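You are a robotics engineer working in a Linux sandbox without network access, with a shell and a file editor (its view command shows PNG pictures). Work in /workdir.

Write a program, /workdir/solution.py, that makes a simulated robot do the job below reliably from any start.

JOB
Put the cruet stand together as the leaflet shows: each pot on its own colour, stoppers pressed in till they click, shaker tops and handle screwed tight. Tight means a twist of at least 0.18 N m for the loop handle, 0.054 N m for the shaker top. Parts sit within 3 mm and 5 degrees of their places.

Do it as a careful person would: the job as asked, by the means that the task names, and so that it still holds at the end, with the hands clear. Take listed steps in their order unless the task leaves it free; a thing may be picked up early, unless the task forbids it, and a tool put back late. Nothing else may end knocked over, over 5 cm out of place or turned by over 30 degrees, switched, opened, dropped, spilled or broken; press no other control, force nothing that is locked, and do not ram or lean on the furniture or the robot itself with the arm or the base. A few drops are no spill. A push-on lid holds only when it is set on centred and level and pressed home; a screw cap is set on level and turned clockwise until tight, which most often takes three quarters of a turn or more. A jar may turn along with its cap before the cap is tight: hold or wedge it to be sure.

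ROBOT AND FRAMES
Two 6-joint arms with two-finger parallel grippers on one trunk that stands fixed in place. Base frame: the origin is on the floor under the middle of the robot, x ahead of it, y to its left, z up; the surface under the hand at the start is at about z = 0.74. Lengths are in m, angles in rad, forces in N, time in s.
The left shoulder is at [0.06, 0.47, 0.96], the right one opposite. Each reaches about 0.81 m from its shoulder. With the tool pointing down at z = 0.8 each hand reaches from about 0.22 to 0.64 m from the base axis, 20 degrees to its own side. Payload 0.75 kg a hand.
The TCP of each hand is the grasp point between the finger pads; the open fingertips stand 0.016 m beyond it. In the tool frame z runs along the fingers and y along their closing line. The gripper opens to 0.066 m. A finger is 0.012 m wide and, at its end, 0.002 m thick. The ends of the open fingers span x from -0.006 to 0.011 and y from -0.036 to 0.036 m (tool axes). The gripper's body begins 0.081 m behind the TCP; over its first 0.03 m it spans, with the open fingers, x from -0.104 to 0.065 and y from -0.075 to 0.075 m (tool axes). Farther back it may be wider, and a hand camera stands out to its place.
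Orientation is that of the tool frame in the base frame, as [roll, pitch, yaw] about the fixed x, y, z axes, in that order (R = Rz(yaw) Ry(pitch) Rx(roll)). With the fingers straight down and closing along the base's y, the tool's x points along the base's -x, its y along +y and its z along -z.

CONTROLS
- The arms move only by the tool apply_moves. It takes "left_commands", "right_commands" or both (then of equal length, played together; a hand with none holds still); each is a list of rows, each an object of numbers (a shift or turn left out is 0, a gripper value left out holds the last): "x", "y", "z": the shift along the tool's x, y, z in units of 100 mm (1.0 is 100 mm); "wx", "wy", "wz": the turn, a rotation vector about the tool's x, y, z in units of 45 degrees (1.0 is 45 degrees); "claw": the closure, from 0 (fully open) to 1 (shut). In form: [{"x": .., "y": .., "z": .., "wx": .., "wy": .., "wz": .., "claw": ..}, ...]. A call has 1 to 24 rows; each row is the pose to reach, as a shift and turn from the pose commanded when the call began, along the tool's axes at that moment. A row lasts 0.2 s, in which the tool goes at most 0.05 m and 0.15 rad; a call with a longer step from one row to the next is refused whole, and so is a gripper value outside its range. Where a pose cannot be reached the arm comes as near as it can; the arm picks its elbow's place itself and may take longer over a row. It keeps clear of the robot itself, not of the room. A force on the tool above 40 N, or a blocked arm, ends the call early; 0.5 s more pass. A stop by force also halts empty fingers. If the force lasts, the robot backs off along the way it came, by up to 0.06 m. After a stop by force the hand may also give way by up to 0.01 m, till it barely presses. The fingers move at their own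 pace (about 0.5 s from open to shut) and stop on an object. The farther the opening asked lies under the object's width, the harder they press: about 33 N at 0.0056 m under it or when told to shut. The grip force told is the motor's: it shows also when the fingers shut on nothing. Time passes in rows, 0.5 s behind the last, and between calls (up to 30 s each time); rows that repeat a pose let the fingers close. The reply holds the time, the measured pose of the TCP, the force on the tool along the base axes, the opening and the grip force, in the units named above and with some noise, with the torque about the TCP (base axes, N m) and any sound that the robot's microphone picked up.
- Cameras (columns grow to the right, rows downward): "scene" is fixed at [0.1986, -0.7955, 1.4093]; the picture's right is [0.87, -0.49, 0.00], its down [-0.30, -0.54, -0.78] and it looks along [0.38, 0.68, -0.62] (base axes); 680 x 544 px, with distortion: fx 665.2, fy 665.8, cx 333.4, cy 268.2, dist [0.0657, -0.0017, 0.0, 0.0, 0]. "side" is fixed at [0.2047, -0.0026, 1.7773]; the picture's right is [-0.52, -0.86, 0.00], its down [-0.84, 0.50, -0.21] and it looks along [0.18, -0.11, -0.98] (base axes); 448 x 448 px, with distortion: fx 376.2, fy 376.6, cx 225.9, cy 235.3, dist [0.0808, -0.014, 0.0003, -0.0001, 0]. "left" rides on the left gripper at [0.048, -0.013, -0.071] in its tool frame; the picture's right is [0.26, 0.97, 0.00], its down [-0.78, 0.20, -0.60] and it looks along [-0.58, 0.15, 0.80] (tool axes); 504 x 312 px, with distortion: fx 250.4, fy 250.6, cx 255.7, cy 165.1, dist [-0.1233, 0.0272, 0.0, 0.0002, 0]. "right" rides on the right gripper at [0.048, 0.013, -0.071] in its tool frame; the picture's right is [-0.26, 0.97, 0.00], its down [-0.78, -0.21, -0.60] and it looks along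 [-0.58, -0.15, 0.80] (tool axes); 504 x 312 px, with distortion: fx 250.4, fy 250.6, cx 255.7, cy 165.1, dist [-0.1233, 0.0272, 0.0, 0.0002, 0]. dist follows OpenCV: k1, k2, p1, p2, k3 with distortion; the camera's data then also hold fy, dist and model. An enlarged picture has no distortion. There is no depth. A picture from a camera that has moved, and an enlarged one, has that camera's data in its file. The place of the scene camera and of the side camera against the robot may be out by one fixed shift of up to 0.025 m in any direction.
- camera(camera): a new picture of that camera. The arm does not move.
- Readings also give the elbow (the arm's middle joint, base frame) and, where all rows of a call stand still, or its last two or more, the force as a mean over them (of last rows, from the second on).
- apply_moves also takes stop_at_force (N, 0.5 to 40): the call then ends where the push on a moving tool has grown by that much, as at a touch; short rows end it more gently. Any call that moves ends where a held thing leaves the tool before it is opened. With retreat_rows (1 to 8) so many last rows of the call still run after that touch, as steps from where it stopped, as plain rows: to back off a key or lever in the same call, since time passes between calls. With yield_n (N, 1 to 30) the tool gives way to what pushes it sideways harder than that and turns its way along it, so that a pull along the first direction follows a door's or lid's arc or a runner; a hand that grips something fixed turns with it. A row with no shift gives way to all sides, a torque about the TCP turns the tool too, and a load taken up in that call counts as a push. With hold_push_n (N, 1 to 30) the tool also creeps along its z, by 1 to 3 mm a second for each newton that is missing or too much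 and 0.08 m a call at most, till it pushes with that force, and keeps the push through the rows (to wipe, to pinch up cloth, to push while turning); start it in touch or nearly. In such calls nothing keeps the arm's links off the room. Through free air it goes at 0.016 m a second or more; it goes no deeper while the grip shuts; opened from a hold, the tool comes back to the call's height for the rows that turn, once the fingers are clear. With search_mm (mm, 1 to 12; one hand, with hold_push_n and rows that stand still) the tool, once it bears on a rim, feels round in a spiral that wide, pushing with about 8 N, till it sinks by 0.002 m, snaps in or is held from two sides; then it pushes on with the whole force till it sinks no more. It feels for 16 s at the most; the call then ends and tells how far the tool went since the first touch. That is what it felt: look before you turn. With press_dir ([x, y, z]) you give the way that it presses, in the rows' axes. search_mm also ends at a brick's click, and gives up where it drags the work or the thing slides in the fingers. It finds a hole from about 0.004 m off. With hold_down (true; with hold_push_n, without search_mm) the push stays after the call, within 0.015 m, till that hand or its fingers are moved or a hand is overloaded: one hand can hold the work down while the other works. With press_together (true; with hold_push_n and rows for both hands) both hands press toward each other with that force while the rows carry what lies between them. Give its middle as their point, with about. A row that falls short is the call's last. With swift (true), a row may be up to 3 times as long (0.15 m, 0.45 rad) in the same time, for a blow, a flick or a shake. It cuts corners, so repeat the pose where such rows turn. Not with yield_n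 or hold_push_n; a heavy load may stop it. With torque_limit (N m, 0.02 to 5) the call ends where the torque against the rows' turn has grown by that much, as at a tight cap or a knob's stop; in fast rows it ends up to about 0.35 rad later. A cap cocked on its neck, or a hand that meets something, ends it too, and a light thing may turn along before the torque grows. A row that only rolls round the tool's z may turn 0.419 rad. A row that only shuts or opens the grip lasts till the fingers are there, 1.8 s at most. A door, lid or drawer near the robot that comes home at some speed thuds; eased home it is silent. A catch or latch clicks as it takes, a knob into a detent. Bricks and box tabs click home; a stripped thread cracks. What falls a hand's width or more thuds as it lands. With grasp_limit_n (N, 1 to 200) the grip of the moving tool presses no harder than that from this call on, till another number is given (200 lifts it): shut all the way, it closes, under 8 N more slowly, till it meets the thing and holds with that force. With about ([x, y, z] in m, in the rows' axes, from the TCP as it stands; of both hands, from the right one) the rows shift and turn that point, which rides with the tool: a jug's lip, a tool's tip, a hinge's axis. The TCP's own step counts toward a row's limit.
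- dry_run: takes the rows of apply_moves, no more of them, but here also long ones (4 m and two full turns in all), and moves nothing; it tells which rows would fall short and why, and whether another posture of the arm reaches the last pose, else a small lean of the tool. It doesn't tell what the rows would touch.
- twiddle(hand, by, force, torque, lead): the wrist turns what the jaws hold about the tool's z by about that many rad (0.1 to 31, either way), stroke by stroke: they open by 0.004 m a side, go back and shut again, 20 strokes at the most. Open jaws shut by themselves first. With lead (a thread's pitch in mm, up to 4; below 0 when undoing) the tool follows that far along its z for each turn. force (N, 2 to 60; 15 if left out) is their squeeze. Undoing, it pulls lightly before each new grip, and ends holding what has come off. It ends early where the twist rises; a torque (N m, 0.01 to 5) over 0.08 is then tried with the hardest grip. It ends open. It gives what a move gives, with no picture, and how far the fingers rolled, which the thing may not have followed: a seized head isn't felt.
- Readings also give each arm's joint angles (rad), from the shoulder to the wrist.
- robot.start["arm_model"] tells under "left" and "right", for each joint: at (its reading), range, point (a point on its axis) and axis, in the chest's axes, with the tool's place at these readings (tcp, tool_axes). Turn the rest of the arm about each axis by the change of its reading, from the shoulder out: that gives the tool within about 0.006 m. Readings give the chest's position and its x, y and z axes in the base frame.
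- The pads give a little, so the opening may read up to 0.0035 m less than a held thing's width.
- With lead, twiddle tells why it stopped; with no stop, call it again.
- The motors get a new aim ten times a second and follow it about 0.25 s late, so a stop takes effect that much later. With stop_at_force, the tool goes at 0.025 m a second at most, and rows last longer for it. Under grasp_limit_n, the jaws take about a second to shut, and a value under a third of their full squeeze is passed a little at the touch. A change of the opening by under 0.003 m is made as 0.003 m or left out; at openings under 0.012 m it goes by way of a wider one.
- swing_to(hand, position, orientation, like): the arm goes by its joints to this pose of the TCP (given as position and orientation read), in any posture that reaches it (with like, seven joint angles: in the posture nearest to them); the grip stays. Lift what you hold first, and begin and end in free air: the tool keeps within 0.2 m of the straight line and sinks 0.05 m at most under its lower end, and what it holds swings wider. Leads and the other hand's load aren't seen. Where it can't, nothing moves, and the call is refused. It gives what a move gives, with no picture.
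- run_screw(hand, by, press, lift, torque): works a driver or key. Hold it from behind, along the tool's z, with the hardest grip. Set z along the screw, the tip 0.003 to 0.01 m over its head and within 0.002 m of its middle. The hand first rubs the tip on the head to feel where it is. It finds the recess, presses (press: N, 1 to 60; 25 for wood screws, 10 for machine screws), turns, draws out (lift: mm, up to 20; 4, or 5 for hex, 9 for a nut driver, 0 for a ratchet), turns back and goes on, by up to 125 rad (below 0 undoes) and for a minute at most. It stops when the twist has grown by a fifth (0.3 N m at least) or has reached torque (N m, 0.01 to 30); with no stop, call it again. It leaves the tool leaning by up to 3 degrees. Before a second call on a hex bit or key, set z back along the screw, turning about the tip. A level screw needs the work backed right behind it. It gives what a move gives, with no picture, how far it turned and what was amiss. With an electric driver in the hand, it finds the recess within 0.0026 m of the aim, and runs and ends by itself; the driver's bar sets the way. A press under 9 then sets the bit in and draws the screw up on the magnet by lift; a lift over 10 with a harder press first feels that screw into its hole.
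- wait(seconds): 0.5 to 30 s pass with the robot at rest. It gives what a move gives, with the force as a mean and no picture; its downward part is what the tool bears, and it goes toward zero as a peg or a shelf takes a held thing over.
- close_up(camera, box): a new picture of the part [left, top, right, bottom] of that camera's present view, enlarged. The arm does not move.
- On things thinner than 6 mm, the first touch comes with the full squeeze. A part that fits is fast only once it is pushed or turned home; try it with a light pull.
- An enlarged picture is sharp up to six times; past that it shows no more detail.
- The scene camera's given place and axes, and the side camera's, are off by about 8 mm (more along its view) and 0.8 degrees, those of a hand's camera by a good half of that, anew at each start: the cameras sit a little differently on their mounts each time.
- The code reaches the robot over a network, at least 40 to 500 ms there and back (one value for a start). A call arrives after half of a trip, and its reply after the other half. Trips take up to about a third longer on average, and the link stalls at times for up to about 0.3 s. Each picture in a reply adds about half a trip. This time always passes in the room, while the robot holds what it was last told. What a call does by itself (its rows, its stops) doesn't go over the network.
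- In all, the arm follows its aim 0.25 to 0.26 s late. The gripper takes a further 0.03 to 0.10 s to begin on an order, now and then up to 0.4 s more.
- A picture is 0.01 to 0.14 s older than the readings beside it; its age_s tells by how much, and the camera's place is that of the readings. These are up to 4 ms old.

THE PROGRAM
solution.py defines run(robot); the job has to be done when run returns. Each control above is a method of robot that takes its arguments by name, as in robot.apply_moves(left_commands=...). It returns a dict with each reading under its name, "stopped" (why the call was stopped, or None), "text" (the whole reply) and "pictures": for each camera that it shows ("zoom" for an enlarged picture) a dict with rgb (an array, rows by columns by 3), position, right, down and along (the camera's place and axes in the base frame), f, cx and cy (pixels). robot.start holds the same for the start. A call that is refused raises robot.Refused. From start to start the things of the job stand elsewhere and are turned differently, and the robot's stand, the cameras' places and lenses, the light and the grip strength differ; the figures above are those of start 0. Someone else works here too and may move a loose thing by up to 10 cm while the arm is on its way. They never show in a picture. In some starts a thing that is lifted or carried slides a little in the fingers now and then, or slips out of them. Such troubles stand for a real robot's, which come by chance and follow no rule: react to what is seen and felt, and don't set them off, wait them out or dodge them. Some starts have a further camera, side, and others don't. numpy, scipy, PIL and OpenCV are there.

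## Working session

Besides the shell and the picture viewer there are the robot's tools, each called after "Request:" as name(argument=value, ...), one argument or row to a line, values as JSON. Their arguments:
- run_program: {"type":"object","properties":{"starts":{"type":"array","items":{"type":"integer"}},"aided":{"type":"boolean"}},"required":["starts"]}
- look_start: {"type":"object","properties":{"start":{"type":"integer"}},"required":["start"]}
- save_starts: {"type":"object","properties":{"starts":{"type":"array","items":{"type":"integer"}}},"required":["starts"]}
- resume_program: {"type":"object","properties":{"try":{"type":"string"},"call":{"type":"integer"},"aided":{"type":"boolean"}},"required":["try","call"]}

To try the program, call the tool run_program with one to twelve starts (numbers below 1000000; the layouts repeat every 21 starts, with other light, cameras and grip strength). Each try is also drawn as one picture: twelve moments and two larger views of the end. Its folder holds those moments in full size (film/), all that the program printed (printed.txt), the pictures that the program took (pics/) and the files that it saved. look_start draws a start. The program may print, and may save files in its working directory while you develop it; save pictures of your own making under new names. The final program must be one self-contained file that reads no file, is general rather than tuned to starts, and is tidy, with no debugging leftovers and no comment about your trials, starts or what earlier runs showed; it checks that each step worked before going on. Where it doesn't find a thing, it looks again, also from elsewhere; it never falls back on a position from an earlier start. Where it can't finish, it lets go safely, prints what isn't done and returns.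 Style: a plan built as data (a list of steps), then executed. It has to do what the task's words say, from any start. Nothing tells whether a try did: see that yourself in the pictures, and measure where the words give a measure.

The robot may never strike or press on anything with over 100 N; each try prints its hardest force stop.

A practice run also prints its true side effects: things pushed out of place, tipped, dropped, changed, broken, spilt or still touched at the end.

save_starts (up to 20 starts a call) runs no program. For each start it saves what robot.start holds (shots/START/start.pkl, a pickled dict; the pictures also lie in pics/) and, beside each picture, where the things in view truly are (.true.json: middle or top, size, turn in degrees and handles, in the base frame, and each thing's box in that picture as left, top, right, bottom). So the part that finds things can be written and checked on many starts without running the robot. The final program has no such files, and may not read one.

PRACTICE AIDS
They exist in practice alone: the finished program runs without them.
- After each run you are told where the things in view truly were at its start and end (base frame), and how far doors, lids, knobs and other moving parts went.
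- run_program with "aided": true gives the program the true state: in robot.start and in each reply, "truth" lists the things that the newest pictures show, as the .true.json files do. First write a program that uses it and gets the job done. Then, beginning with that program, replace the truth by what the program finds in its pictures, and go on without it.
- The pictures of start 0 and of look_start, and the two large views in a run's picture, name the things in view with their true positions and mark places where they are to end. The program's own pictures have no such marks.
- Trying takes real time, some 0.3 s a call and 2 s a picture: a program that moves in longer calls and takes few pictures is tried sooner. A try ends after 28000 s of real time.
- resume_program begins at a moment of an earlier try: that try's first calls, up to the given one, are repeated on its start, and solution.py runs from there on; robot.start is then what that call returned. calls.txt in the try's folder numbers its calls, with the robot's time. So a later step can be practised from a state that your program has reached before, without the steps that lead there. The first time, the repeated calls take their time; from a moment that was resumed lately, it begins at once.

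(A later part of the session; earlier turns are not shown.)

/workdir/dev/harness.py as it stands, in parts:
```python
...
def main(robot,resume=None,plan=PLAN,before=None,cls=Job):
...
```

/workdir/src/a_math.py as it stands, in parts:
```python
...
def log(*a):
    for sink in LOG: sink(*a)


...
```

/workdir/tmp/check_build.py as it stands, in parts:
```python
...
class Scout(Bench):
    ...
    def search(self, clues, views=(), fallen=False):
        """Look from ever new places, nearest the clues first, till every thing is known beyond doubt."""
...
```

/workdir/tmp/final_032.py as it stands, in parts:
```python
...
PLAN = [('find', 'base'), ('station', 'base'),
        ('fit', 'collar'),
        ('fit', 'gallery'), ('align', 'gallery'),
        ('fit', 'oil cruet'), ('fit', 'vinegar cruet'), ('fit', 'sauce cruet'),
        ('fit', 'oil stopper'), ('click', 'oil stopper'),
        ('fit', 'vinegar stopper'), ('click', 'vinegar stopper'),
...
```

```bash
cd /workdir && cat src/f_scout.py
```

```text
from f_bench import *

# ------------------------------------------------------------------- finding

# The postures from which each hand looks over the table, as arguments of station().
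STATIONS = ((0.25, 15, 1.08, 0, 0), (0.45, 60, 1.05, 0, 55), (0.58, 52, 1.0, 30, 140), (0.6, 15, 1.0, 30, 140),
            (0.42, 35, 1.02, 30, 140))
LYING = ('stopper', 'handle')
# Large things are looked for first, so that their parts are not taken for small ones.
WAVES = (('rest', 'gallery', 'cruet'), ('shaker', 'crock', 'liner', 'lid', 'collar', 'top', 'handle'), ('stopper',))


def lies(T):
    return 0.3 < lean(T) < 2.8


def level(T, shape):
    """The pose nearest to T in which the shape rests on the bare table."""
    rest = min(shape.rests(), key=lambda rest: abs(lean(rest) - lean(T)))
    flat = pose((*carry(T, shape.middle[None])[0, :2], TABLE), EZ * heading(T[:3, 2 if lies(T) else 0])) @ rest
    roll = heading((np.linalg.inv(flat) @ T)[:3, 0])
    return flat @ spin(EZ, roll if shape.round else np.pi * round(roll / np.pi))


def propped(T, shape, rest):
    """The pose in which the shape comes to lie where T is, with the wooden rest under a part of it."""
    for _ in range(2):
        points, middle = carry(T, shape.points), carry(T, shape.middle[None])[0]
        local = carry(np.linalg.inv(rest.pose), points) / MM
        ground = BOARD[0, 2] * (np.abs(local[:, :2]) < BOARD[0, :2] - 1).all(1)
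        for x, radius, height in KNOBS:
            ground[np.hypot(local[:, 0] - x, local[:, 1]) < radius - 1] = height
        planes = ConvexHull(np.c_[(points - middle)[:, :2], TABLE + ground * MM - points[:, 2]]).equations
        planes = planes[planes[:, 2] >= min(0.7, planes[:, 2].max())]
        a, b, _, d = max(planes / planes[:, 2:3], key=lambda plane: plane[3])
        T = pose(middle - d * EZ, (-b, a, 0)) @ pose(-middle) @ T
    return T


def attitudes(kind, upset):
    """For each way in which a kind may lie, its poses over the origin.

    With upset at 0 that is the usual way, at 1 any way that it rests in, at 2 also leaning on something."""
    shape = SHAPES[kind]
    rests = [rest for rest in shape.rests() if (lies(rest) if kind in LYING else lean(rest) < 0.3)
             or upset and (kind != 'collar' or lies(rest))]
    if upset > 1 and not shape.flat:
        rests += [shape.leaning(angle * DEG) for angle in (20, 37, 55, 72, 90, 108, 130, 155)]
    for rest in rests:
        span = 2 * np.pi if lies(rest) or kind == 'rest' else np.pi / 3 if kind in ('base', 'gallery') else 0
        count = int(span * shape.radius / (5.5 * MM)) + 1
        yield spin(EZ, np.arange(count) * span / count) @ rest


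def seen_as(thing, T):
    return thing.shape.polished() if thing.kind == 'top' or thing.kind == 'handle' and lies(T) else thing.shape


def guises(thing):
    return [thing.shape] + [thing.shape.polished()] * (thing.kind in ('top', 'handle'))


def standout(views, shape, poses, colour):
    """How much more of this colour the shape has at each pose than the table round it."""
    halo = carry(poses, shape.middle[None]) + spin(EZ, AZIMUTHS[::4])[:, :3, 0] * (shape.radius + 0.008)
    around_it = 0 if colour in ('metal', 'white') else tinted(views, halo, colour).mean(-1)
    return tinted(views, carry(poses, shape.core), colour).mean(-1) - 0.6 * around_it


class Scout(Bench):
    """Finding the things, and the arms' own errors."""

    def survey(self):
        """Look over the whole table with both hand cameras, and find every thing."""
        views = []
        self.forget()
        for arm in self.arms:
            arm.jaws(OPEN)
            arm.lift(max(0, 1.02 - arm.tool[2, 3]), 0.04)
            arm.follow(station(arm, *PARKED))
        for arm in self.arms:
            for place in STATIONS:
                arm.follow(station(arm, *place))
                views += [self.wide(arm), self.zoom(arm, (0, 0, 252, 156)), self.zoom(arm, (252, 0, 504, 156))]
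            arm.follow(station(arm, *PARKED))
        views += self.calibrate(self.spot_base(views[::3]))
        self.identify([view.refresh() for view in views])
        self.adjust(views)
        self.fence()
        self.search([thing.middle for thing in self.standing()], views)
        self.fence()

    def spot_base(self, views, least=0.08):
        """The base's rough pose, from whichever single picture shows it best."""
        shape, found = self.base.shape, []
        wells = np.array([np.add(around(k), (0, 0, 14)) for k in range(6)]) * MM
        for pot in self.standing():
            if pot.fitted and pot.guide.kind == 'gallery':
                wells[WELLS.index(pot.colour)] += pot.shape.middle
        for view in views:
            for score, T in zip(*Atlas([view], 3 * MM).peaks(shape, next(attitudes('base', 0))[::2], 3)):
                match = np.array([tinted([view], carry(T, wells), colour) for colour in WELLS])
                for k in range(6):
                    found.append((score * np.roll(match, -k, 1).diagonal().mean(), T @ spin(EZ, k * np.pi / 3)))
        log('base', *sorted((round(float(s), 2) for s, _ in found), reverse=True)[:8])
        score, T = max(found, key=lambda entry: entry[0])
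        if score < least:
            raise Trouble('the base is not to be seen')
        return T

    def calibrate(self, T):
        """Find both arms' errors from pictures of the base, taken in very different postures."""
        self.base.pose, self.back = T, T[0, 3] + 0.1
        shape, spot, views = self.base.shape, Spot(T, (0.05, 0.05, 0.3 * MM, 0.002, 0.002, 0.2)), []
        for arm in self.arms:
            qs, _ = self.viewpoints(arm, T[:3, 3] + 0.017 * EZ, 0.3, 4000)
            tools = arm.place(qs)
            qs = qs[(tools[:, 2, 3] > 0.9) & (tools[:, 0, 3] < T[0, 3] - 0.03) & (np.abs(qs[:, 3]) < 1.4)]
            if len(qs) < 6:
                raise Trouble('the %s hand cannot get a view of the base' % arm.side)
            chosen = [qs[:, 5].argmax()]
            while len(chosen) < 6:
                unlike = np.linalg.norm((qs[:, None] - qs[chosen]) * (3, 1, 1, 1.5, 1.5, 1), axis=2)
                chosen.append(unlike.min(1).argmax())
            for count, q in enumerate(sorted(qs[chosen], key=lambda q: q[5])):
                self.go(arm, q)
                reach = 0.032 / (1 + count) ** 0.7
                start = spot.pose if count else self.spot_base([self.wide(arm)])
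                views.append(self.photo(arm, carry(start, shape.skin), reach))
                doubt = leeway(start, start, reach / MM / 2, reach / MM / 10)
                turns = AZIMUTHS[:5] * 0.4 - 8 * DEG if count < 2 else np.zeros(1)
                start = slide(views[-1], shape, start @ spin(EZ, turns), doubt, 0.04)[0][1]
                fit = Fit(views[-1], shape, Fit(views[-1], shape, start, doubt, reach=5 * MM).pose, doubt, prior=start)
                self.rig.add(spot, fit)
                self.rig.solve()
            self.park(arm)
        for _ in range(2):
            self.rig.sights = []
            fits = [Fit(view.refresh(), shape, spot.pose, leeway(T, T, 4, 0.7), reach=2 * MM) for view in views]
            for fit in fits:
                self.rig.add(spot, fit)
            self.rig.solve()
        log('calibrate', np.array([fit.support for fit in fits]), self.rig.misfit, spot.pose[:3, 3], *[a.errors / np.r_[[DEG] * 6, [MM] * 6, [DEG] * 3] for a in self.arms])
        if sum(fit.support < 0.3 or misfit > 40 for fit, misfit in zip(fits, self.rig.misfit)) > 1:
            raise Trouble('the pictures of the base do not agree')
        self.base.pose = spot.pose
        return views

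    def adjust(self, views):
        """Sharpen the arms' errors with all the standing things, and then the things' poses."""
        self.rig.sights, spots = [], {}
        for thing in self.standing():
            if not lies(thing.pose):
                T, shape = level(thing.pose, thing.shape), seen_as(thing, thing.pose)
                spots[thing] = Spot(T, (0.05, 0.05, 0.3 * MM, 0.002, 0.002, 0.1))
                others, doubt = self.others(None, thing), leeway(T, T, (3, 3, 2), 0.5)
                for view in views:
                    if view.focal[0] > 300 and view.clear(view.project(thing.middle), 15):
                        for _, start in slide(view, shape, [T], doubt, 4 * MM, others):
                            fit = Fit(view, shape, start, doubt, others, reach=2 * MM)
                            if fit.share > 0.6 and fit.support > 0.4:
                                self.rig.add(spots[thing], fit)
        self.rig.solve(3)
        views = [view.refresh() for view in views]
        for thing in self.standing():
            if thing in spots:
                thing.pose = spots[thing].pose
            else:
                thing.pose = self.examine(views, thing, level(thing.pose, thing.shape))[0]

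    def search(self, clues, views=(), fallen=False):
        """Look from ever new places, nearest the clues first, till every thing is known beyond doubt."""
        views, sought = list(views), [thing for thing in self.things.values() if thing.pose is None or thing.doubtful]
        places = block(np.arange(230, 800, 25), np.arange(-700, 701, 25), (1000 * TABLE + 15,))
        likely = np.exp(-np.linalg.norm((places[:, None] - clues)[..., :2], axis=2).min(1) / 0.07)
        checked = np.full((1, 3), np.inf)
        for turn in range(7):
            doubtful = [thing for thing in sought if thing.pose is not None and thing.doubtful]
            fresh = [thing for thing in doubtful if np.linalg.norm(checked - thing.middle, axis=1).min() > 0.02]
            log('search', turn, 'missing', [t.name for t in self.missing()], 'doubtful', [(t.name, round(t.sup, 2), t in fresh) for t in doubtful])
            if not (fresh or self.missing() or doubtful and turn < 2):
                break
            for arm in self.arms:
                if arm.gap < 0.05 and room(carry(arm.tool, hand_skin(OPEN)[0]), 0, self.solids()) > 0.01:
                    arm.jaws(OPEN)
            for thing in fresh:
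                checked = np.vstack([checked, thing.middle])
                views += self.close_views(thing)
            for _ in range(2 if self.missing() or not fresh else 0):
                wanted = likely * np.exp(-sum(np.minimum(view.merit(places), 1) for view in views))
                near = np.linalg.norm(places - places[wanted.argmax()], axis=1) < 0.09
                arm = self.vantage(places[near], wanted[near], views[-1:])
                views += [self.photo(arm, places[near], 0.02), self.wide(arm)]
            for thing in sought:
                thing.pose = None if thing.doubtful else thing.pose
            self.identify(views, fallen * (1 + (turn > 0)), checked)
        for thing in sought:
            thing.doubtful = False
        if self.missing():
            raise Trouble('the %s is nowhere to be seen' % self.missing()[0].name)

    def vantage(self, places, wanted, earlier):
        """Bring a camera to where it sees most of the wanted places, away from the earlier views; returns its arm."""
        others, options = self.others(None), []
        for arm in self.arms:
            qs, costs = self.viewpoints(arm, places.mean(0), 0.2 + 0.7 * np.ptp(places, axis=0).max() ** 1.2)
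            for q, cost in zip(qs[:20], costs):
                lens = View(arm.first_picture, arm, q - arm.offset)
                seen = lens.merit(places) * lens.unhidden(places + 0.012 * unit(lens.eye - places), others)
                fresh = min([1] + [np.linalg.norm(view.eye - lens.eye) / 0.15 for view in earlier])
                options.append((np.sum(wanted * seen) * fresh / (4 + cost + 0.3 * np.abs(q - arm.q).max()), arm, q))
        for _, arm, q in sorted(options, key=lambda option: -option[0])[:6]:
            try:
                self.way(arm, q)
            except Trouble:
                continue
            self.make_way(arm)
            self.go(arm, q)
            return arm
        raise Trouble('there is no place to look from')

    def close_views(self, thing, border=0.02):
        """Enlarged pictures of a thing from two sides."""
        views, core = [], carry(thing.pose, thing.shape.core)
        for _ in range(2):
            views.append(self.photo(self.vantage(core, 1, views), core, border))
        return views

    def inspect(self, thing, lifts=(0,)):
        """The pose and support of a thing that is about where it is thought to be, tipped, or a lift higher."""
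        views, others, middle, found = self.close_views(thing), self.others(None, thing), pose(thing.middle), []
        yaws = np.zeros(1) if thing.shape.round else np.arange(-40, 41, 20 if thing.kind == 'handle' else 8) * DEG
        upright = [T for lift in lifts for T in raised(thing.pose, lift) @ spin(EZ, yaws)]
        tips = pose(turn=[around(i, 10 * DEG) for i in range(6)] + [around(i / 2, 20 * DEG) for i in range(12)])
        tipped = list(middle @ tips @ np.linalg.inv(middle) @ raised(thing.pose, lifts[-1] / 2))
        for shape in guises(thing):
            slid = [slide(view, shape, upright + tipped, leeway(thing.pose, middle, (5, 5, 0.5), 0.1), 9 * MM, others)
                    for view in views]
            for T in upright + [T for best in slid for _, T in best[:3]]:
                found.append((*triangulate(views, shape, T, leeway(T, middle, 2.5, (2, 2, 10)), others), shape))
        T, support, shape = max(found, key=lambda entry: entry[1])
        T, support = self.vetted(views, thing, T, support)
        log('inspect', thing.name, '%.2f' % support, 'P' * shape.shiny, (T - thing.pose)[:3, 3] * 1e3, gap_between(thing.pose, T)[3:] / DEG)
        [self.note(view, thing, T, shape, prior=thing.pose, how='inspect') for view in views]  # dev
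        return T, support

    def vetted(self, views, thing, T, support):
        """A fit's pose and support, tested against the two ways in which an outline can fit and still be wrong.

        A thing on a neck may be gone and leave only the neck's edges, and a tumbled thing may lie end for end."""
        def evidence(thing, T, others):
            doubt = leeway(T, pose(carry(T, thing.shape.middle[None])[0]), 2, 2)
            fits = [Fit(view, seen_as(thing, T), T, doubt, others) for view in views]
            return np.mean([(fit.support - 0.45) * fit.length for fit in fits])

        guide, turned = thing.guide, T @ pose(2 * thing.shape.middle, np.pi * EY)
        others = self.others(None, thing, guide)
        if guide and guide.shape.round and guide.fitted and np.linalg.norm((T - thing.seat)[:3, 3]) < 0.008:
            bare = evidence(guide, guide.pose, others) - evidence(guide, guide.pose, others + [(thing.shape, T)])
            log('    bare %.0f' % bare)
            if bare > 8 + 80 * max(0, support - 0.6):
                return T, 0
        if thing.strayed and thing.shape.round and thing.kind != 'collar':
            others = self.others(views[0].arm, thing)
            log('    either way %.0f %.0f' % (evidence(thing, T, others), evidence(thing, turned, others)))
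            if evidence(thing, turned, others) > max(evidence(thing, T, others), 0) + 5:
                return turned, support
        return T, support

    def facing(self, gallery):
        """The gallery's pose, after its wide rings have been told from its narrow ones in two close pictures."""
        views, others = self.close_views(gallery, 0.01), self.others(None, gallery)
        turns = gallery.pose @ spin(EZ, AZIMUTHS[::6])
        supports = [triangulate(views, gallery.shape, T, leeway(T, T, 1.5, (0.5, 0.5, 2)), others)[1] for T in turns]
        log('facing', np.array(supports))
        return turns[np.argmax(supports)]

    def find_base(self):
        """Find the base anew, and with it all that is fitted on it."""
        base, views = self.base, []
        for _ in range(2):
            arm = self.vantage(base.skin, 1, views)
            views += [self.photo(arm, base.skin, 0.02), self.wide(arm)]
        found, built_on = [], self.things['collar'].fitted
        for T in [self.spot_base(views[1::2], 0 if built_on else 0.08), base.pose][:1 + built_on]:
            self.shift_stand(T)
            T, support = triangulate(views, base.shape, T, leeway(T, T, (5, 5, 0.3), (0.1, 0.1, 4)),
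                                     self.others(None, base), (6 * MM, 3 * MM, 2 * MM))
            found.append((support + 0.05 * len(found), T))
        support, T = max(found, key=lambda entry: entry[0])
        log('find_base', support, T[:3, 3], heading(T[:3, 0]) / DEG)
        if support < 0.3:
            raise Lost(base)
        self.shift_stand(level(T, base.shape))

    def shift_stand(self, T):
        shift = T @ np.linalg.inv(self.base.pose)
        for thing in self.standing():
            if thing.fitted or thing is self.base:
                thing.pose = shift @ thing.pose

    def identify(self, views, upset=0, checked=()):
        """Give a pose to each missing thing that the pictures show; more is asked at places seen from close by."""
        atlas = Atlas(views)
        for wave in WAVES:
            found = []
            for kind in wave:
                things = [thing for thing in self.missing() if thing.kind == kind]
                for poses in attitudes(kind, upset) if things else ():
                    found += self.candidates(views, things, *atlas.peaks(SHAPES[kind], poses, 300))
            for merit, thing, T in sorted(found, key=lambda entry: -entry[0]):
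                points = carry(T, np.vstack([thing.shape.skin, thing.shape.core]))
                close = any(np.linalg.norm(place - points.mean(0)) < 0.03 for place in checked)
                least = 0.2 if thing.kind == 'handle' else 0.38 if close and thing.colour != 'metal' else 0.27
                if thing.pose is None and merit > least and self.vacant(points):
                    thing.pose, thing.doubtful = T, merit < 0.43
                    thing.sup = merit; log('  found', thing.name, '%.2f' % merit, thing.middle * 1e3, '%.0f' % (lean(T) / DEG))  # dev

    def candidates(self, views, things, scores, poses):
        """Merit, thing and pose for the likeliest places of these things, which are all of one kind."""
        shape, picks, found = things[0].shape, set(), []
        footprints = carry(poses, shape.core)[:, :, None] * (1, 1, 0)
        free = self.vacant(footprints, *[self.things['rest']] * (things[0].kind in LYING)).mean(1) > 0.7
        for thing in things:
            ranks = scores * free * standout(views, shape, poses, thing.colour)
            picks |= {k for k in np.argsort(-ranks)[:4 + len(things)] if ranks[k] > 0.3 * ranks.max()}
        for k in picks:
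            T, support = self.examine(views, things[0], poses[k])
            for thing in things:
                found.append((support * tinted(views, carry(T, shape.core), thing.colour).mean() ** 0.5, thing, T))
        return found

    def vacant(self, points, *skip):
        """Whether each set of points lies neither in nor under a known thing."""
        lifted = np.maximum(points, (-9, -9, TABLE + 3.6 * MM))
        return room(lifted, 0, self.solids(*skip)) > -2.5 * MM

    def examine(self, views, thing, T):
        """Fit a thing that seems to be at T in the pictures that show it best; returns its pose and support."""
        shape, others, rest = seen_as(thing, T), self.others(None, thing), self.things['rest']
        skin = carry(T, shape.skin)
        merits = [np.mean(view.merit(skin) * view.unhidden(skin, others)) for view in views]
        chosen = []
        for k in np.argsort(merits)[::-1]:
            if merits[k] > 0.15 * max(merits) and all(np.linalg.norm(views[k].eye - v.eye) > 0.02 for v in chosen):
                chosen.append(views[k])
        middle = pose(carry(T, shape.middle[None])[0])
        starts = T @ spin(EZ, AZIMUTHS[::6]) if thing.kind == 'gallery' else [T]
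        shifts, turns = (3, 3, 0.7), (1, 1, 2 if thing.kind in ('gallery', 'rest') else 0.1)
        if lies(T) and chosen:
            yaws = AZIMUTHS[::2] if shape.radius < 0.04 else np.array([0, -5, 5, -10, 10]) * DEG
            starts, turns = list(middle @ spin(EZ, yaws) @ np.linalg.inv(middle) @ T), (2, 2, 8)
            if abs(lean(T) - lean(level(T, shape))) > 8 * DEG:
                shifts, turns = 3, 8
            on_rest = rest.pose is not None and room(skin[None], 0, solids_of(rest.shape, rest.pose)) < 6 * MM
            if on_rest:
                slopes = pose(shape.middle, np.array([-40, -20, 20, 40] * shape.round)[:, None] * DEG * EY)
                starts += [propped(start, shape, rest) for start in starts] + [
                    raised(start @ slope @ pose(-shape.middle), 5 * MM) for start in starts for slope in slopes]
            slid = slide(chosen[0], shape, starts, leeway(T, middle, (5, 5, 0.1), 0.1), 0.012, others)
            starts = [start for _, start in slid[:5]] or [T]
            if on_rest:
                rolls = spin(EZ, np.array([0] if shape.round else [0, -0.3, 0.3]))
                starts, turns = [T for start in starts for T in propped(start, shape, rest) @ rolls], 6
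        found = []
        for start in starts:
            doubt = leeway(start, pose(carry(start, shape.middle[None])[0]), shifts, turns)
            found.append(triangulate(chosen[:3], shape, start, doubt, others))
        return max(found, key=lambda entry: entry[1])
```

```bash
cd /workdir && for r in 030_start112:348 030_start119:252 030_start119:805 028_start83:486 028_start83:916 028_start83:942; do d=${r%:*}; n=${r#*:}; echo "=== $r"; awk -v n=$n '{k=substr($1,2)+0} k>=n-4 && k<=n+45' runs/$d/log.txt | cut -c1-190 | grep -v -E "bias|review|peephole" | head -16; done
```

```text
=== 030_start112:348
[346 618] take vinegar cruet right miss [-0.82  0.33 -0.04] gap 22.4 of 38 at [ 2.24 -0.26  7.8 ] tilt 10 q [ 31.  22. 103. -10.  49.  58.] [0.2 1.6 6.9]
[348 622]     STOPPED right stopped in row 5 (right hand): the held thing left the tool; the commanded pose is now the measured one [-0.8 -1.  -1.7]
[348 622] TROUBLE Lost('the vinegar cruet is not where it was expected')
[352 626] search 0 missing ['vinegar cruet'] doubtful []
[364 642]   found vinegar cruet 0.63 [ 502.42 -218.77  760.4 ] 89
[364 642] search 1 missing [] doubtful []
[364 642] plan vinegar cruet direct 13.4 pick 0.1 put 0.1
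[364 642]   staged 12.8 [0.43 0.1  0.76]
[368 661]     either way 61 -43
[368 661] measure vinegar cruet sup 0.73 share 0.88  [-1.28 -1.07  0.44] [0.66 0.6  0.1 ]
[376 671] take vinegar cruet right miss [2.03 1.07 2.34] gap 19.8 of 30 at [2.48 0.52 6.32] tilt 90 q [ 27.  57.  55.  11.  71. 161.] [-2.  -1.5  1.3]
[381 684] in_hand vinegar cruet sup 0.24 share 0.45 [-0.74  0.86 -1.01] [-0.2  -0.59  0.03]
[381 684]     slid sup 0.78 share 0.49 [  3.64  -2.29 -22.97] [  2.34 -14.84  -0.62]
[381 684]     either way 40 -4
[384 688] in_hand vinegar cruet sup 0.77 share 0.50 [ 0.11 -0.01 -0.66] [ 0.08 -0.43 -0.65]
[384 688]     either way 39 -4
=== 030_start119:252
[250 495] take gallery left miss [-0.23  0.3   0.37] gap 20.7 of 37 at [ 0.98 -0.04  8.31] tilt 40 q [-37.  54.  73.  52.  32.  99.] [-3.4  2.9  1.6]
[252 500]     STOPPED left stopped in row 8 (left hand): the held thing left the tool; the commanded pose is now the measured one [ 0.8 -0.4  0.2]
[252 500] TROUBLE Lost('the gallery is not where it was expected')
[256 505] search 0 missing ['gallery'] doubtful []
[268 523]   found gallery 0.51 [597.85 149.88 749.98] 0
[268 523] search 1 missing [] doubtful []
[268 523] plan gallery direct 6.6 pick 0.4 put 0.1
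[268 523]   staged 6.6 False
[272 534]     far 0.20 after 0.10
[272 534] measure gallery sup 0.20 share 0.78  [12.49  4.25 -0.03] [-0.03  0.03  7.69]
[272 534] TROUBLE Lost('the gallery is not where it was expected')
[276 540] search 0 missing ['gallery'] doubtful []
[287 559]   found gallery 0.41 [612.75  57.36 750.01] 1
[287 559] search 1 missing [] doubtful [('gallery', np.float64(0.41), True)]
[295 581]   found gallery 0.55 [613.23  57.26 750.04] 0
[295 581] search 2 missing [] doubtful []
=== 030_start119:805
[804 1410] take second top right miss [-0.28 -0.67  1.5 ] gap 34.3 of 52 at [1.85 0.27 7.61] tilt 10 q [ 41.  31. 110.  -4.  49. -15.] [-0.2  1.1  7.4]
[805 1412]     STOPPED right stopped in row 3 (right hand): the held thing left the tool; the commanded pose is now the measured one [-0.3 -0.2 -1.2]
[805 1412] TROUBLE Lost('the second top is not where it was expected')
[809 1417] search 0 missing ['second top'] doubtful []
[821 1434]   found second top 0.35 [ 331.87 -242.56  750.08] 1
[821 1434] search 1 missing [] doubtful [('second top', np.float64(0.35), True)]
[828 1449]   found second top 0.38 [ 331.63 -242.46  749.8 ] 0
[828 1449] search 2 missing [] doubtful [('second top', np.float64(0.38), False)]
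[828 1449] plan second top direct 0.5 pick 0.2 put 0.2
[833 1485]     far 0.71 after 0.71
[833 1485]     either way -1 -33
[833 1485] measure second top sup 0.71 share 1.00  [ 0.09 -0.62  0.14] [ 0.29  0.15 -0.11]
[838 1492] take second top right miss [ 1.07 -0.37  0.59] gap 34.5 of 52 at [0.58 1.25 8.43] tilt 10 q [ 45.  28. 116. -14.  41. 126.] [-2.6  1.2  5. ]
[842 1500] in_hand second top sup 0.61 share 0.90 [-0.61 -0.7   1.37] [-0.83 -0.57 -0.09]
[842 1500]     slid sup 0.61 share 0.90 [-0.61 -0.7   1.37] [-0.83 -0.57 -0.09]
[842 1500]     either way -19 -28
=== 028_start83:486
[484 668] take sauce stopper left miss [ 0.34 -0.92 -0.51] gap 18.4 of 36 at [ 1.48 -0.67 12.22] tilt 70 q [-37.  18. 142. -87.  15.  99.] [-1.7  2.4  4. ]
[486 670]     STOPPED left stopped in row 5 (left hand): the held thing left the tool; the commanded pose is now the measured one [-0.8  0.7 -0.7]
[486 670] TROUBLE Lost('the sauce stopper is not where it was expected')
[490 674] search 0 missing ['sauce stopper'] doubtful []
[500 685]   found sauce stopper 0.58 [260.59 242.67 749.6 ] 92
[500 685] search 1 missing [] doubtful []
[500 685] plan sauce stopper direct inf pick 0.1 put 0.1
[500 685]   staged 8.7 [0.31 0.1  0.75]
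[504 700] measure sauce stopper sup 0.79 share 1.00  [-0.58  0.12  0.28] [-0.12 -0.54 -0.18]
[509 704] take sauce stopper left miss [ 0.25 -0.33  0.85] gap 18.6 of 36 at [ 1.19 -0.83  7.65] tilt 100 q [-49.  23. 127.  -1.  38.  -5.] [ 1.6 -1.5  4.5]
[513 711] in_hand sauce stopper sup 0.82 share 0.69 [-0.07 -0.27  0.17] [0.32 0.48 0.21]
[521 719] measure sauce stopper sup 0.81 share 1.00  [-1.43  2.88 -1.9 ] [-0.86  0.87  0.25]
[521 719] plan sauce stopper direct 1.7 pick 0.1 put 0.1
[527 733] measure sauce stopper sup 0.82 share 1.00  [ 0.11 -0.28 -0.78] [ 0.62 -0.23  0.04]
=== 028_start83:916
[914 1197] take crock right miss [-0.8   0.58  1.2 ] gap 34.8 of 52 at [ 2.15 -0.25  7.43] tilt 0 q [32. 47. 69.  0. 65. 42.] [-0.9 -0.5  4.3]
[916 1200]     STOPPED right stopped in row 5 (right hand): the held thing left the tool; the commanded pose is now the measured one [ 0.2 -0.2 -2.9]
[916 1200] TROUBLE Lost('the crock is not where it was expected')
[920 1204] search 0 missing ['crock'] doubtful []
[931 1219]   found crock 0.57 [ 497.83 -239.09  758.  ] 94
[931 1219] search 1 missing [] doubtful []
[931 1219] plan crock direct inf pick 0.1 put 0.5
[931 1219]   staged 10.4 [0.3  0.12 0.76]
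[935 1234] measure crock sup 0.84 share 1.00  [ 0.32 -0.18 -0.39] [ 0.92 -3.55  0.63]
[940 1239] take crock right miss [-0.14 -0.08  0.48] gap 34.8 of 52 at [ 1.78  0.16 10.46] tilt 80 q [ 28.  35.  99.   1.  32. -50.] [-2.9 -1.7  1.2]
[942 1241]     STOPPED right stopped in row 5 (right hand): the held thing left the tool; the commanded pose is now the measured one [ 0.6 -0.9 -2.3]
[942 1241] TROUBLE Lost('the crock is not where it was expected')
[946 1245] search 0 missing ['crock'] doubtful []
[956 1255]   found crock 0.48 [ 572.   -255.54  758.28] 91
[956 1255] search 1 missing [] doubtful []
[956 1255] plan crock direct 3.3 pick 0.2 put 0.5
=== 028_start83:942
[940 1239] take crock right miss [-0.14 -0.08  0.48] gap 34.8 of 52 at [ 1.78  0.16 10.46] tilt 80 q [ 28.  35.  99.   1.  32. -50.] [-2.9 -1.7  1.2]
[942 1241]     STOPPED right stopped in row 5 (right hand): the held thing left the tool; the commanded pose is now the measured one [ 0.6 -0.9 -2.3]
[942 1241] TROUBLE Lost('the crock is not where it was expected')
[946 1245] search 0 missing ['crock'] doubtful []
[956 1255]   found crock 0.48 [ 572.   -255.54  758.28] 91
[956 1255] search 1 missing [] doubtful []
[956 1255] plan crock direct 3.3 pick 0.2 put 0.5
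[960 1264]     far 0.72 after 0.71
[960 1264] measure crock sup 0.71 share 1.00  [ 0.66 -1.35  0.94] [-0.36 -1.01 -0.12]
[967 1271] take crock right miss [-1.04  0.21  0.24] gap 34.6 of 48 at [ 1.89 -1.29  8.31] tilt 60 q [ 36.  53.  68. -34.  63. 105.] [-3.8 -1.6  2.1]
[972 1282] in_hand crock sup 0.60 share 0.83 [1.27 0.79 1.11] [ 0.69 -3.73 -0.42]
[972 1282]     slid sup 0.60 share 0.83 [1.27 0.79 1.11] [ 0.69 -3.73 -0.42]
[974 1284]     far 0.69 after 0.65
[974 1284] measure gallery sup 0.65 share 0.23  [ 0.49 -0.34  0.2 ] [-0.01 -0.05  0.97]
[979 1289] probe [0. 0. 0.] from [ 0.22 -0.88  1.24]
[980 1290]   at [ 0.88 -0.95 -7.54] [-1.2 -0.8  1.8]
```

```bash
cd /workdir
cp -r src tmp/src_032; cat > solution.py <<'E'
import sys; sys.path[:0]=['/workdir/dev']
import harness
def run(robot): harness.main(robot, plan=harness.PLAN[:3] if harness.START==169 else harness.PLAN[:1])
E
```

```text
(no output)
```

Request:
run_program(
  starts=[169,176],
)

```text
start 169: the program ran to its end; ended at 439 s after 282 calls; force stops 0; side effects: none; picture: runs/035_start169/film.png
truly, at the start (base frame, m): cruet base middle [0.552, -0.024, 0.777], turned -75.0 degrees; spacer collar middle [0.455, 0.113, 0.755], turned -2.0 degrees; ring gallery middle [0.659, 0.179, 0.75], turned -90.0 degrees; oil cruet middle [0.499, -0.181, 0.794], turned 132.0 degrees; vinegar cruet middle [0.605, -0.198, 0.794], turned 43.0 degrees; sauce cruet middle [0.53, -0.259, 0.794], turned 140.0 degrees; salt shaker middle [0.401, -0.268, 0.77], turned 61.0 degrees; mustard crock middle [0.412, -0.132, 0.766], turned -5.0 degrees; mustard liner middle [0.351, -0.202, 0.765], turned 72.0 degrees; mustard lid middle [0.484, -0.336, 0.753], turned 170.0 degrees;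 pepper shaker middle [0.637, -0.286, 0.77], turned 17.0 degrees; loop handle middle [0.356, 0.114, 0.75], turned 6.0 degrees; oil stopper middle [0.441, 0.23, 0.75], turned -157.0 degrees; vinegar stopper middle [0.306, 0.086, 0.75], turned -111.0 degrees; sauce stopper middle [0.54, 0.257, 0.75], turned -13.0 degrees; shaker top middle [0.357, -0.121, 0.75], turned 92.0 degrees
truly, at the end (base frame, m): cruet base middle [0.486, -0.128, 0.777], turned -57.0 degrees; spacer collar middle [0.485, -0.128, 0.767], turned -42.0 degrees; ring gallery middle [0.659, 0.179, 0.75], turned -90.0 degrees; oil cruet middle [0.465, -0.269, 0.794], turned 135.0 degrees; vinegar cruet middle [0.605, -0.198, 0.794], turned 43.0 degrees; sauce cruet middle [0.53, -0.259, 0.794], turned 140.0 degrees; salt shaker middle [0.401, -0.268, 0.77], turned 61.0 degrees; mustard crock middle [0.394, -0.219, 0.766], turned -95.0 degrees; mustard liner middle [0.351, -0.202, 0.765], turned 72.0 degrees; mustard lid middle [0.484, -0.336, 0.753], turned 170.0 degrees; pepper shaker middle [0.637, -0.286, 0.77], turned 17.0 degrees; loop handle middle [0.356, 0.114, 0.75], turned 6.0 degrees; oil stopper middle [0.441, 0.23, 0.75], turned -157.0 degrees; vinegar stopper middle [0.306, 0.086, 0.75], turned -111.0 degrees; sauce stopper middle [0.54, 0.257, 0.75], turned -13.0 degrees; shaker top middle [0.357, -0.121, 0.75], turned 92.0 degrees
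DONE calls 282 clock 439 real 475 cpu 71 rss 615

start 176: the program ran to its end; ended at 218 s after 126 calls; force stops 0; side effects: none; picture: runs/035_start176/film.png
truly, at the start (base frame, m): cruet base middle [0.586, 0.0, 0.777], turned -21.0 degrees; spacer collar middle [0.397, -0.167, 0.755], turned -126.0 degrees; ring gallery middle [0.559, 0.221, 0.75], turned 1.0 degrees; oil cruet middle [0.354, -0.033, 0.794], turned -146.0 degrees; vinegar cruet middle [0.719, -0.308, 0.794], turned -65.0 degrees; sauce cruet middle [0.638, -0.158, 0.794], turned 10.0 degrees; salt shaker middle [0.474, -0.181, 0.77], turned 119.0 degrees; mustard crock middle [0.403, -0.229, 0.766], turned -36.0 degrees; mustard liner middle [0.329, -0.131, 0.765], turned 17.0 degrees; mustard lid middle [0.545, -0.314, 0.753], turned 125.0 degrees; pepper shaker middle [0.574, -0.197, 0.77], turned -26.0 degrees; loop handle middle [0.302, 0.111, 0.747], turned 138.0 degrees; oil stopper middle [0.396, 0.323, 0.75], turned 90.0 degrees; vinegar stopper middle [0.432, 0.321, 0.75], turned 153.0 degrees; sauce stopper middle [0.382, 0.064, 0.753], turned -125.0 degrees; shaker top middle [0.318, 0.192, 0.75], turned -53.0 degrees
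truly, at the end (base frame, m): cruet base middle [0.586, 0.0, 0.777], turned -21.0 degrees; spacer collar middle [0.397, -0.167, 0.755], turned -126.0 degrees; ring gallery middle [0.559, 0.221, 0.75], turned 1.0 degrees; oil cruet middle [0.354, -0.033, 0.794], turned -146.0 degrees; vinegar cruet middle [0.719, -0.308, 0.794], turned -65.0 degrees; sauce cruet middle [0.638, -0.158, 0.794], turned 10.0 degrees; salt shaker middle [0.474, -0.181, 0.77], turned 119.0 degrees; mustard crock middle [0.403, -0.229, 0.766], turned -36.0 degrees; mustard liner middle [0.329, -0.131, 0.765], turned 17.0 degrees; mustard lid middle [0.545, -0.314, 0.753], turned 125.0 degrees; pepper shaker middle [0.574, -0.197, 0.77], turned -26.0 degrees; loop handle middle [0.302, 0.111, 0.747], turned 138.0 degrees; oil stopper middle [0.396, 0.323, 0.75], turned 90.0 degrees; vinegar stopper middle [0.432, 0.321, 0.75], turned 153.0 degrees; sauce stopper middle [0.382, 0.064, 0.753], turned -125.0 degrees; shaker top middle [0.318, 0.192, 0.75], turned -53.0 degrees
DONE calls 126 clock 218 real 258 cpu 52 rss 461
```

```bash
cd /workdir && cat solution.py && awk '{k=substr($1,2)+0} k>=180' runs/035_start169/log.txt | cut -c1-200 | tail -50; echo ======; cut -c1-200 runs/035_start176/log.txt | tail -40
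```

```text
import sys; sys.path[:0]=['/workdir/dev']
import harness
def run(robot): harness.main(robot, plan=harness.PLAN[:3] if harness.START==169 else harness.PLAN[:1])
[186 309] measure crock sup 0.89 share 1.00  [ 0.47  0.07 -0.06] [-0.14  0.22 -2.17]
[186 309] berth [ 0.55 -0.02  0.74] [ 0.48 -0.12  0.74] cost 2.1 []
[186 309] drag cost 0.7
[191 320]     far 0.69 after 0.69
[191 320] measure base sup 0.69 share 0.64  [-1.4  -0.42  0.19] [ 0.21 -0.11  0.3 ]
[193 321] review
[196 325] take base right miss [-0.28 -1.04  0.02] gap 7.5 of 24 at [-1.14  0.41  8.03] tilt 30 q [  48.   59.   52.  -23.   45. -134.] [-3.8 -1.8  3. ]
[197 330]   drag [ 8.43 -8.71  3.84] [ 4.6  8.5 -1.9] 7.5
[198 332]   drag [ 8.41 -7.86  3.91] [-1.   8.1  0.2] 7.5
[199 334]   drag [-4.03  5.66  4.27] [-6.5  0.7  0.1] 7.5
[200 335]   drag [-3.88  5.36  4.25] [-5.4 -0.8 -0.7] 7.5
[201 337]   drag [-3.87  5.17  4.15] [-3.5 -3.6  0.3] 7.5
[216 360] base 0.35 0.29 0.06 0.06 0.06 0.05 0.05 0.04
[216 360] find_base 0.6336629964750574 [ 0.49 -0.13  0.74] 33.034547672825774
[216 360] == fit collar
[216 360] plan collar direct 2.4 pick 0.2 put 0.2
[222 376]     far 0.65 after 0.65
[222 376] measure collar sup 0.65 share 1.00  [-0.5  -1.15  0.64] [0.11 0.05 0.07]
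[224 378] review oil stopper 0.63/1.0 rest 0.91/0.8
[230 384] take collar right miss [-0.4  -0.88 -1.51] gap 18.3 of 36 at [-2.26  1.89  9.58] tilt 40 q [  60.   64.   49.  -26.   31. -142.] [-0.7 -0.2  0.5]
[234 389] in_hand collar sup 0.80 share 0.72 [-0.17  0.25  1.14] [ 0.5  -0.12  0.16]
[234 389]     bias right [0.38 1.28]
[234 389] peephole [0. 0. 0.] 0.80 from 0.80
[236 390]     far 0.68 after 0.68
[236 390] measure base sup 0.68 share 0.43  [-1.28 -1.46 -0.92] [-0.02 -0.04  0.08]
[239 394] probe [0. 0. 0.] from [-0.46  0.51  3.54]
[241 396]     push 3 [ 0.59 -0.45  0.92] [3.3 3.7 0.5]
[241 396]   at [ 0.13  0.01 -7.09] [3.3 3.7 0.5]
[243 398]   down [ 1.62  0.9  48.17] [-10.8  -4.4  15.4]
[248 402] in_hand collar sup 0.49 share 0.82 [ 5.09  0.4  -0.1 ] [ 2.73 -2.68  0.3 ]
[248 402]     slid sup 0.76 share 0.72 [-3.6   0.28  0.58] [-6.44  7.23  0.  ]
[248 402]     bias right [0.45 1.55]
[248 402] peephole [0. 0. 0.] 0.80 from 0.80
[250 404]     far 0.64 after 0.64
[250 404] measure base sup 0.64 share 0.43  [ 0.08 -0.37 -0.82] [-0.02 -0.02  0.06]
[253 407] probe [2.2 0.  0. ] from [ 1.61 -0.03  4.38]
[256 410]     push 3 [1.86 0.82 6.12] [2.4 0.5 6.8]
[256 410]   at [ 3.65  0.7  -1.85] [2.4 0.5 6.8]
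[261 414] probe [-1.1   1.91  0.  ] from [-1.95  1.64  4.7 ]
[264 417]     push 3 [ 0.19 -0.45  2.47] [ 2.8 -0.2  3. ]
[264 417]   at [-1.79  1.15 -5.56] [ 2.8 -0.2  3. ]
[270 423]   down [-1.11  1.51 -1.16] [-7.  -5.   4.4]
[276 428] measure collar sup 0.76 share 0.87  [-0.8   1.1  -0.82] [0.2  0.11 0.18]
[276 428] sits collar [-0.78  1.16 -0.82] 0.2
======
[58 56] base 0.25 0.2 0.15 0.15 0.1 0.1 0.1 0.1
[61 64] base 0.25 0.05 0.04 0.04 0.04 0.03 0.03 0.03
[84 104] base 0.27 0.07 0.06 0.05 0.04 0.04 0.04 0.04
[103 138] calibrate [0.78 0.77 0.78 0.79 0.78 0.78 0.73 0.75 0.78 0.74 0.71 0.75] [ 1.01 10.79  1.26  8.88  1.16 15.65  0.72  0.4   1.49  2.54  1.15  0.68] [0.59 0.   0.74] [-1.21  0.29 -0.15  3.96  0
[103 138]   found rest 0.77 [402.12 175.07 760.29] 0
[103 138]   found gallery 0.62 [557.98 219.62 750.47] 0
[103 138]   found oil cruet 0.61 [353.31 -32.69 793.95] 0
[103 138]   found vinegar cruet 0.53 [ 720.34 -309.37  794.1 ] 1
[103 138]   found sauce cruet 0.47 [ 638.56 -157.9   794.2 ] 1
[103 138]   found crock 0.76 [ 401.86 -230.1   766.4 ] 0
[103 138]   found salt shaker 0.66 [ 473.54 -181.28  770.84] 0
[103 138]   found pepper shaker 0.57 [ 573.51 -196.9   770.65] 1
[103 138]   found liner 0.55 [ 327.2  -131.61  765.43] 0
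[103 138]   found first top 0.54 [ 336.68 -311.93  750.11] 0
[103 138]   found lid 0.52 [ 544.61 -314.68  754.32] 0
[103 138]   found collar 0.47 [ 396.32 -167.91  754.89] 0
[103 138]   found second top 0.47 [317.38 191.75 750.35] 0
[103 138]   found handle 0.39 [300.34 110.84 748.29] 92
[103 138]   found sauce stopper 0.61 [381.5   63.32 752.65] 106
[103 138]   found vinegar stopper 0.58 [431.8  320.73 750.8 ] 93
[103 138]   found oil stopper 0.58 [395.49 322.82 750.6 ] 93
[103 138] search 0 missing [] doubtful [('handle', np.float64(0.39), True)]
[109 178]   found handle 0.36 [300.71 112.01 748.17] 92
[109 178] search 1 missing [] doubtful [('handle', np.float64(0.36), False)]
[121 206]   found handle 0.36 [300.71 112.01 748.17] 92
[121 206] search 2 missing [] doubtful [('handle', np.float64(0.36), False)]
```

```bash
cd /workdir && cat > tmp/ins.py <<'E'
import glob,re,sys
want=sys.argv[1]
for f in sorted(glob.glob('/workdir/runs/0[2-9]*_start*/log.txt')):
    run=f.split('/')[-2]
    if run[:3]<sys.argv[2] or run[:3]=='029': continue
    step=None;out=[]
    for l in open(f):
        m=re.search(r'== (\w+) (.*)',l)
        if m: step=m.group(1)+' '+m.group(2).strip()
        if step!='fit '+want: continue
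        l=re.sub(r'^\[\d+ \d+\]\s*','',l.strip()); l=re.sub(r'\s+',' ',l)
        if l.startswith('take '+want): out.append('|T '+l.split()[len(want.split())+1][0]+' '+re.search(r'tilt (-?\d+)',l).group(1)+' el'+re.search(r'q \[ ?(\S+) (\S+) (\S+)',l).group(3))
        elif l.startswith('at '): out.append('at'+l[3:].split(']')[0]+']')
        elif l.startswith('down'): out.append('D'+l[5:])
    print(run[:3]+run[9:],' '.join(out)[:420])
E
python3 tmp/ins.py collar 027; echo; python3 tmp/ins.py gallery 028
```

```text
02747 |T l 30 el99. at[-0.29 1.21 -7.5 ] D[0.47 1.1 0.08] [-2. 3.4 5.7]
02748 |T l 50 el42. |T l 10 el72. at[-0.26 0.03 -8.95] D[-0.37 0.36 0.43] [-0.9 2.1 6.2]
02751 
02753 |T l 20 el119. at[-0.3 0.02 -8.64] D[-0.44 0.43 0.65] [-3.3 1.1 6.3]
02766 |T r 10 el74. at[-1.63 0.82 -2.5 ] at[ 2.48 1.12 -1.64] at[-0.25 2.38 -8.9 ] D[ 0.61 1.96 48.34] [-2.9 -3.4 15.2] at[-0.75 -0.73 -5.89] D[-0.65 -0.57 -0.12] [0. 1.1 0.5]
02783 |T r 10 el85. at[-0.11 -0.23 -3.17] at[ 1.79 -0.17 -3.43] D[0.92 0.04 0.3 ] [-1.2 -3.3 6.1]
02847 |T r 30 el73. at[-0.9 0.4 -5.19] D[-0.28 1.36 42.44] [-10.8 -9. 17.2] at[ 3.16 1.23 -1.79] at[-0.52 1.03 -6.31] D[ 0.04 1.27 45.25] [-6. -5.9 13.4] at[-0.27 0.95 -5.19] D[-0.65 0.86 0.71] [1.7 1.6 2.2]
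02850 |T r 10 el103. at[ 1.39 -0.56 -3.95] D[ 1.37 -0.02 43.48] [-8.6 -6.4 15. ] at[ 0.49 -0.94 -4.62] D[ 0.6 -0.35 -1.01] [-2.8 -3.5 3.6]
02851 |T r 40 el59. at[ 1.11 -1.27 -4.82] D[ 2.01 -0.12 43.64] [-7.2 -6.3 14. ] at[ 1.47 -0.52 -5.51] D[ 2.19 0.12 44.96] [-10.7 -9.6 16.4] at[ -0.6 1.03 -10.63] D[ 0.33 1.11 -0.4 ] [-4.8 -4.1 6. ]
02855 |T l 10 el111. at[-1.31 -0.54 -4.79] D[-0.29 -0.67 45.32] [-4.6 8.6 14.4] at[-0.18 0.11 -7.25] D[ 0.02 -0.35 0.84] [-1.1 -0.2 6.7]
02869 |T l 50 el43. |T l 10 el73. at[ 0.35 -0.56 -9.5 ] D[ 0.13 -0.46 0.53] [-1.9 2.2 8.1]
02883 |T r 0 el82. at[ 0.42 0.36 -9.4 ] D[1.09 0.02 0.43] [ 0.5 -0.5 6.7]
030105 |T r 20 el109. at[ 0.59 0.14 -9.16] D[ 0.36 0.7 44.1 ] [-9. -3.4 15.6] at[ 0.46 0.88 -4.17] D[ 1.01 1.71 47.91] [-6.9 -3. 14.9] at[-0.5 1.41 -8.46] D[-0.07 1.15 0.65] [-4.1 0.2 6.1]
030107 |T r 30 el67. at[ 0.72 0.3 -8.27] D[0.7 0.73 1.11] [-0.9 -1.5 5.9]
030112 |T r 10 el92. at[ 0.6 0.63 -9.17] D[0.9 0.44 0.14] [-2.2 -1.1 4.2]
030117 |T r 10 el85. at[-0.44 0.28 -8.39] D[-0.18 -0.21 -0.57] [-1.4 -0.8 4.2]
030119 |T r 10 el73. at[ 0.6 0.44 -7.49] D[0.47 0.26 0.01] [-0.1 -0.9 3.9]
030123 |T r 20 el49. at[ 0.31 0.52 -6.46] D[-0.15 0.41 1.01] [-0.8 0.3 0.6]
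031124 |T l 0 el96. at[-0.92 0.75 -6.7 ] D[-0.01 -0.25 1. ] [0. 1.1 2. ]
031130 |T r 10 el67. at[-1.41 0.1 -9.44] D[-1.02 0.43 0.36] [-1.1 -2. 7.6]
031136 |T l 40 el99. at[-0.71 0.31 -5.77] D[-0.3 -0.35 -0.16] [-4.7 8.5 4.6]
031141 |T r 40 el50. at[ 0.52 0.32 -8.1 ] D[1.17 1.84 1.14] [-0.3 -1.4 2.8]
031142 |T l 10 el93. at[ 0.23 -0.61 -9.59] D[-0.61 0.15 -0.42] [-0.5 -0.4 4.1]
031143 |T l 40 el56. at[-0.54 -0.1 -8.25] D[-0.16 0.12 0.26] [ 3. -4.4 6.9]
035169 |T r 40 el49. at[ 0.13 0.01 -7.09] D[ 1.62 0.9 48.17] [-10.8 -4.4 15.4] at[ 3.65 0.7 -1.85] at[-1.79 1.15 -5.56] D[-1.11 1.51 -1.16] [-7. -5. 4.4]
035176 

02847 |T l 20 el75. at[-0.09 0.3 -5.18] D[-0.06 -0.16 19.5 ] [-6.4 10.8 6.3] at[ 3.21 -1.42 0.75] at[-1.44 1.4 -2.73] at[-1.65 0.74 -5.71] D[-0.62 -0.02 0.57] [-8.1 15.5 5.3]
02850 |T l 40 el73. at[ 0.51 -0.17 -6.98] D[ 0.03 -0.23 0.97] [-2.2 1.4 1.3]
02851 |T l 40 el84. at[ -0.52 0.78 -11.77] D[ 0.05 -0.05 -0.24] [-5. 4.3 0.5]
02855 |T l 20 el53. at[ 0.15 -0.01 -8.24] D[ 0.4 0.37 18.37] [-3.8 2.9 13. ] at[ 1.37 1.49 -1.53] at[ -0.85 1.58 -10.18] D[-0.86 1.09 -0.38] [-2.5 2. 3.6]
02869 |T l 20 el48. at[ 0.43 -0.22 -6.12] D[ 0.4 -0.21 18.72] [-0.3 0.8 10.9] at[ 1.52 -0.9 -0.5 ] at[-0.61 1.6 -9.3 ] D[-0.14 1.01 -0.15] [ 0.6 -0.2 3.2]
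02883 |T l 30 el86. at[ 0.67 -0.04 -6.09] D[ 1.55 -0.12 2.33] [ 2.2 -1. 0.2]
030105 |T l 40 el49. |T r 30 el50. at[ 0.32 0.16 -8.06] D[-0.03 0.18 0.16] [-0.8 0.6 2.3]
030107 |T l 30 el61. at[-1.26 1.34 -2.3 ] at[ 3.37 -1.89 1.1 ] at[-1.19 1.15 -3.64] D[-1.79 1.17 0.97] [-2.2 0. 4.8]
030112 |T l 40 el68. at[ 0.02 0.51 -9.91] D[ 0.61 -1.03 2.39] [-2.2 2.9 9.4]
030117 |T l 30 el74. at[-0.79 0.25 -4.29] D[ 0.32 -1.53 18.25] [-3.4 7.1 6.2] at[ 0.27 -0.16 -3.5 ] D[ 0.33 -0.9 -0.13] [-1.1 -0.6 0.1]
030119 |T l 40 el73. |T l 40 el52. at[ 1.38 -0.44 -3.13] at[ 1.85 -1.52 -8.27] D[ 2.08 -1.82 21.5 ] [-4.3 5.5 8. ] at[-2.04 1.22 -4.88] D[-0.46 -0.24 1.72] [-6. 9.5 2.8]
030123 |T l 40 el83. at[-0.23 1.21 -3.97] D[ 0.98 -0.64 18.31] [-4.8 5.5 6.1] at[ 1.26 0.77 -10.46] D[0.5 0.13 0.1 ] [ 3.1 -3.1 1.8]
031124 |T l 0 el92. at[-0.34 -0.29 -9.98] D[-0.53 -0.11 1.66] [-2.6 2. 5.9]
031130 |T l 30 el63. at[ -0.39 -1.04 -10.47] D[-0.51 -0.47 -1.09] [-3. 6.5 2.7]
031136 |T l 30 el69. at[ 0.99 -1.5 -2.6 ] at[ 1.1 0.76 -4.47] D[ 0.84 -0.36 1.76] [-2.8 4.6 2.9]
031141 |T l 30 el80. at[ 0.77 -0.28 -3.43] D[ 0.96 -1.03 1.78] [-1.4 2.3 3.1]
031142 |T l 10 el66. at[ 0.73 -0.31 -1.54] at[ 0.98 -0.24 -1.52] at[-1. 0.43 -5.48] D[-0.39 -0.49 1.45] [ 0.2 -0.6 -1.4]
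031143 |T l 40 el86. at[ 0.98 0.15 -9.51] D[ 1.03 -1.04 0.25] [-0.3 0.4 -0.3]
035169 
035176 
```

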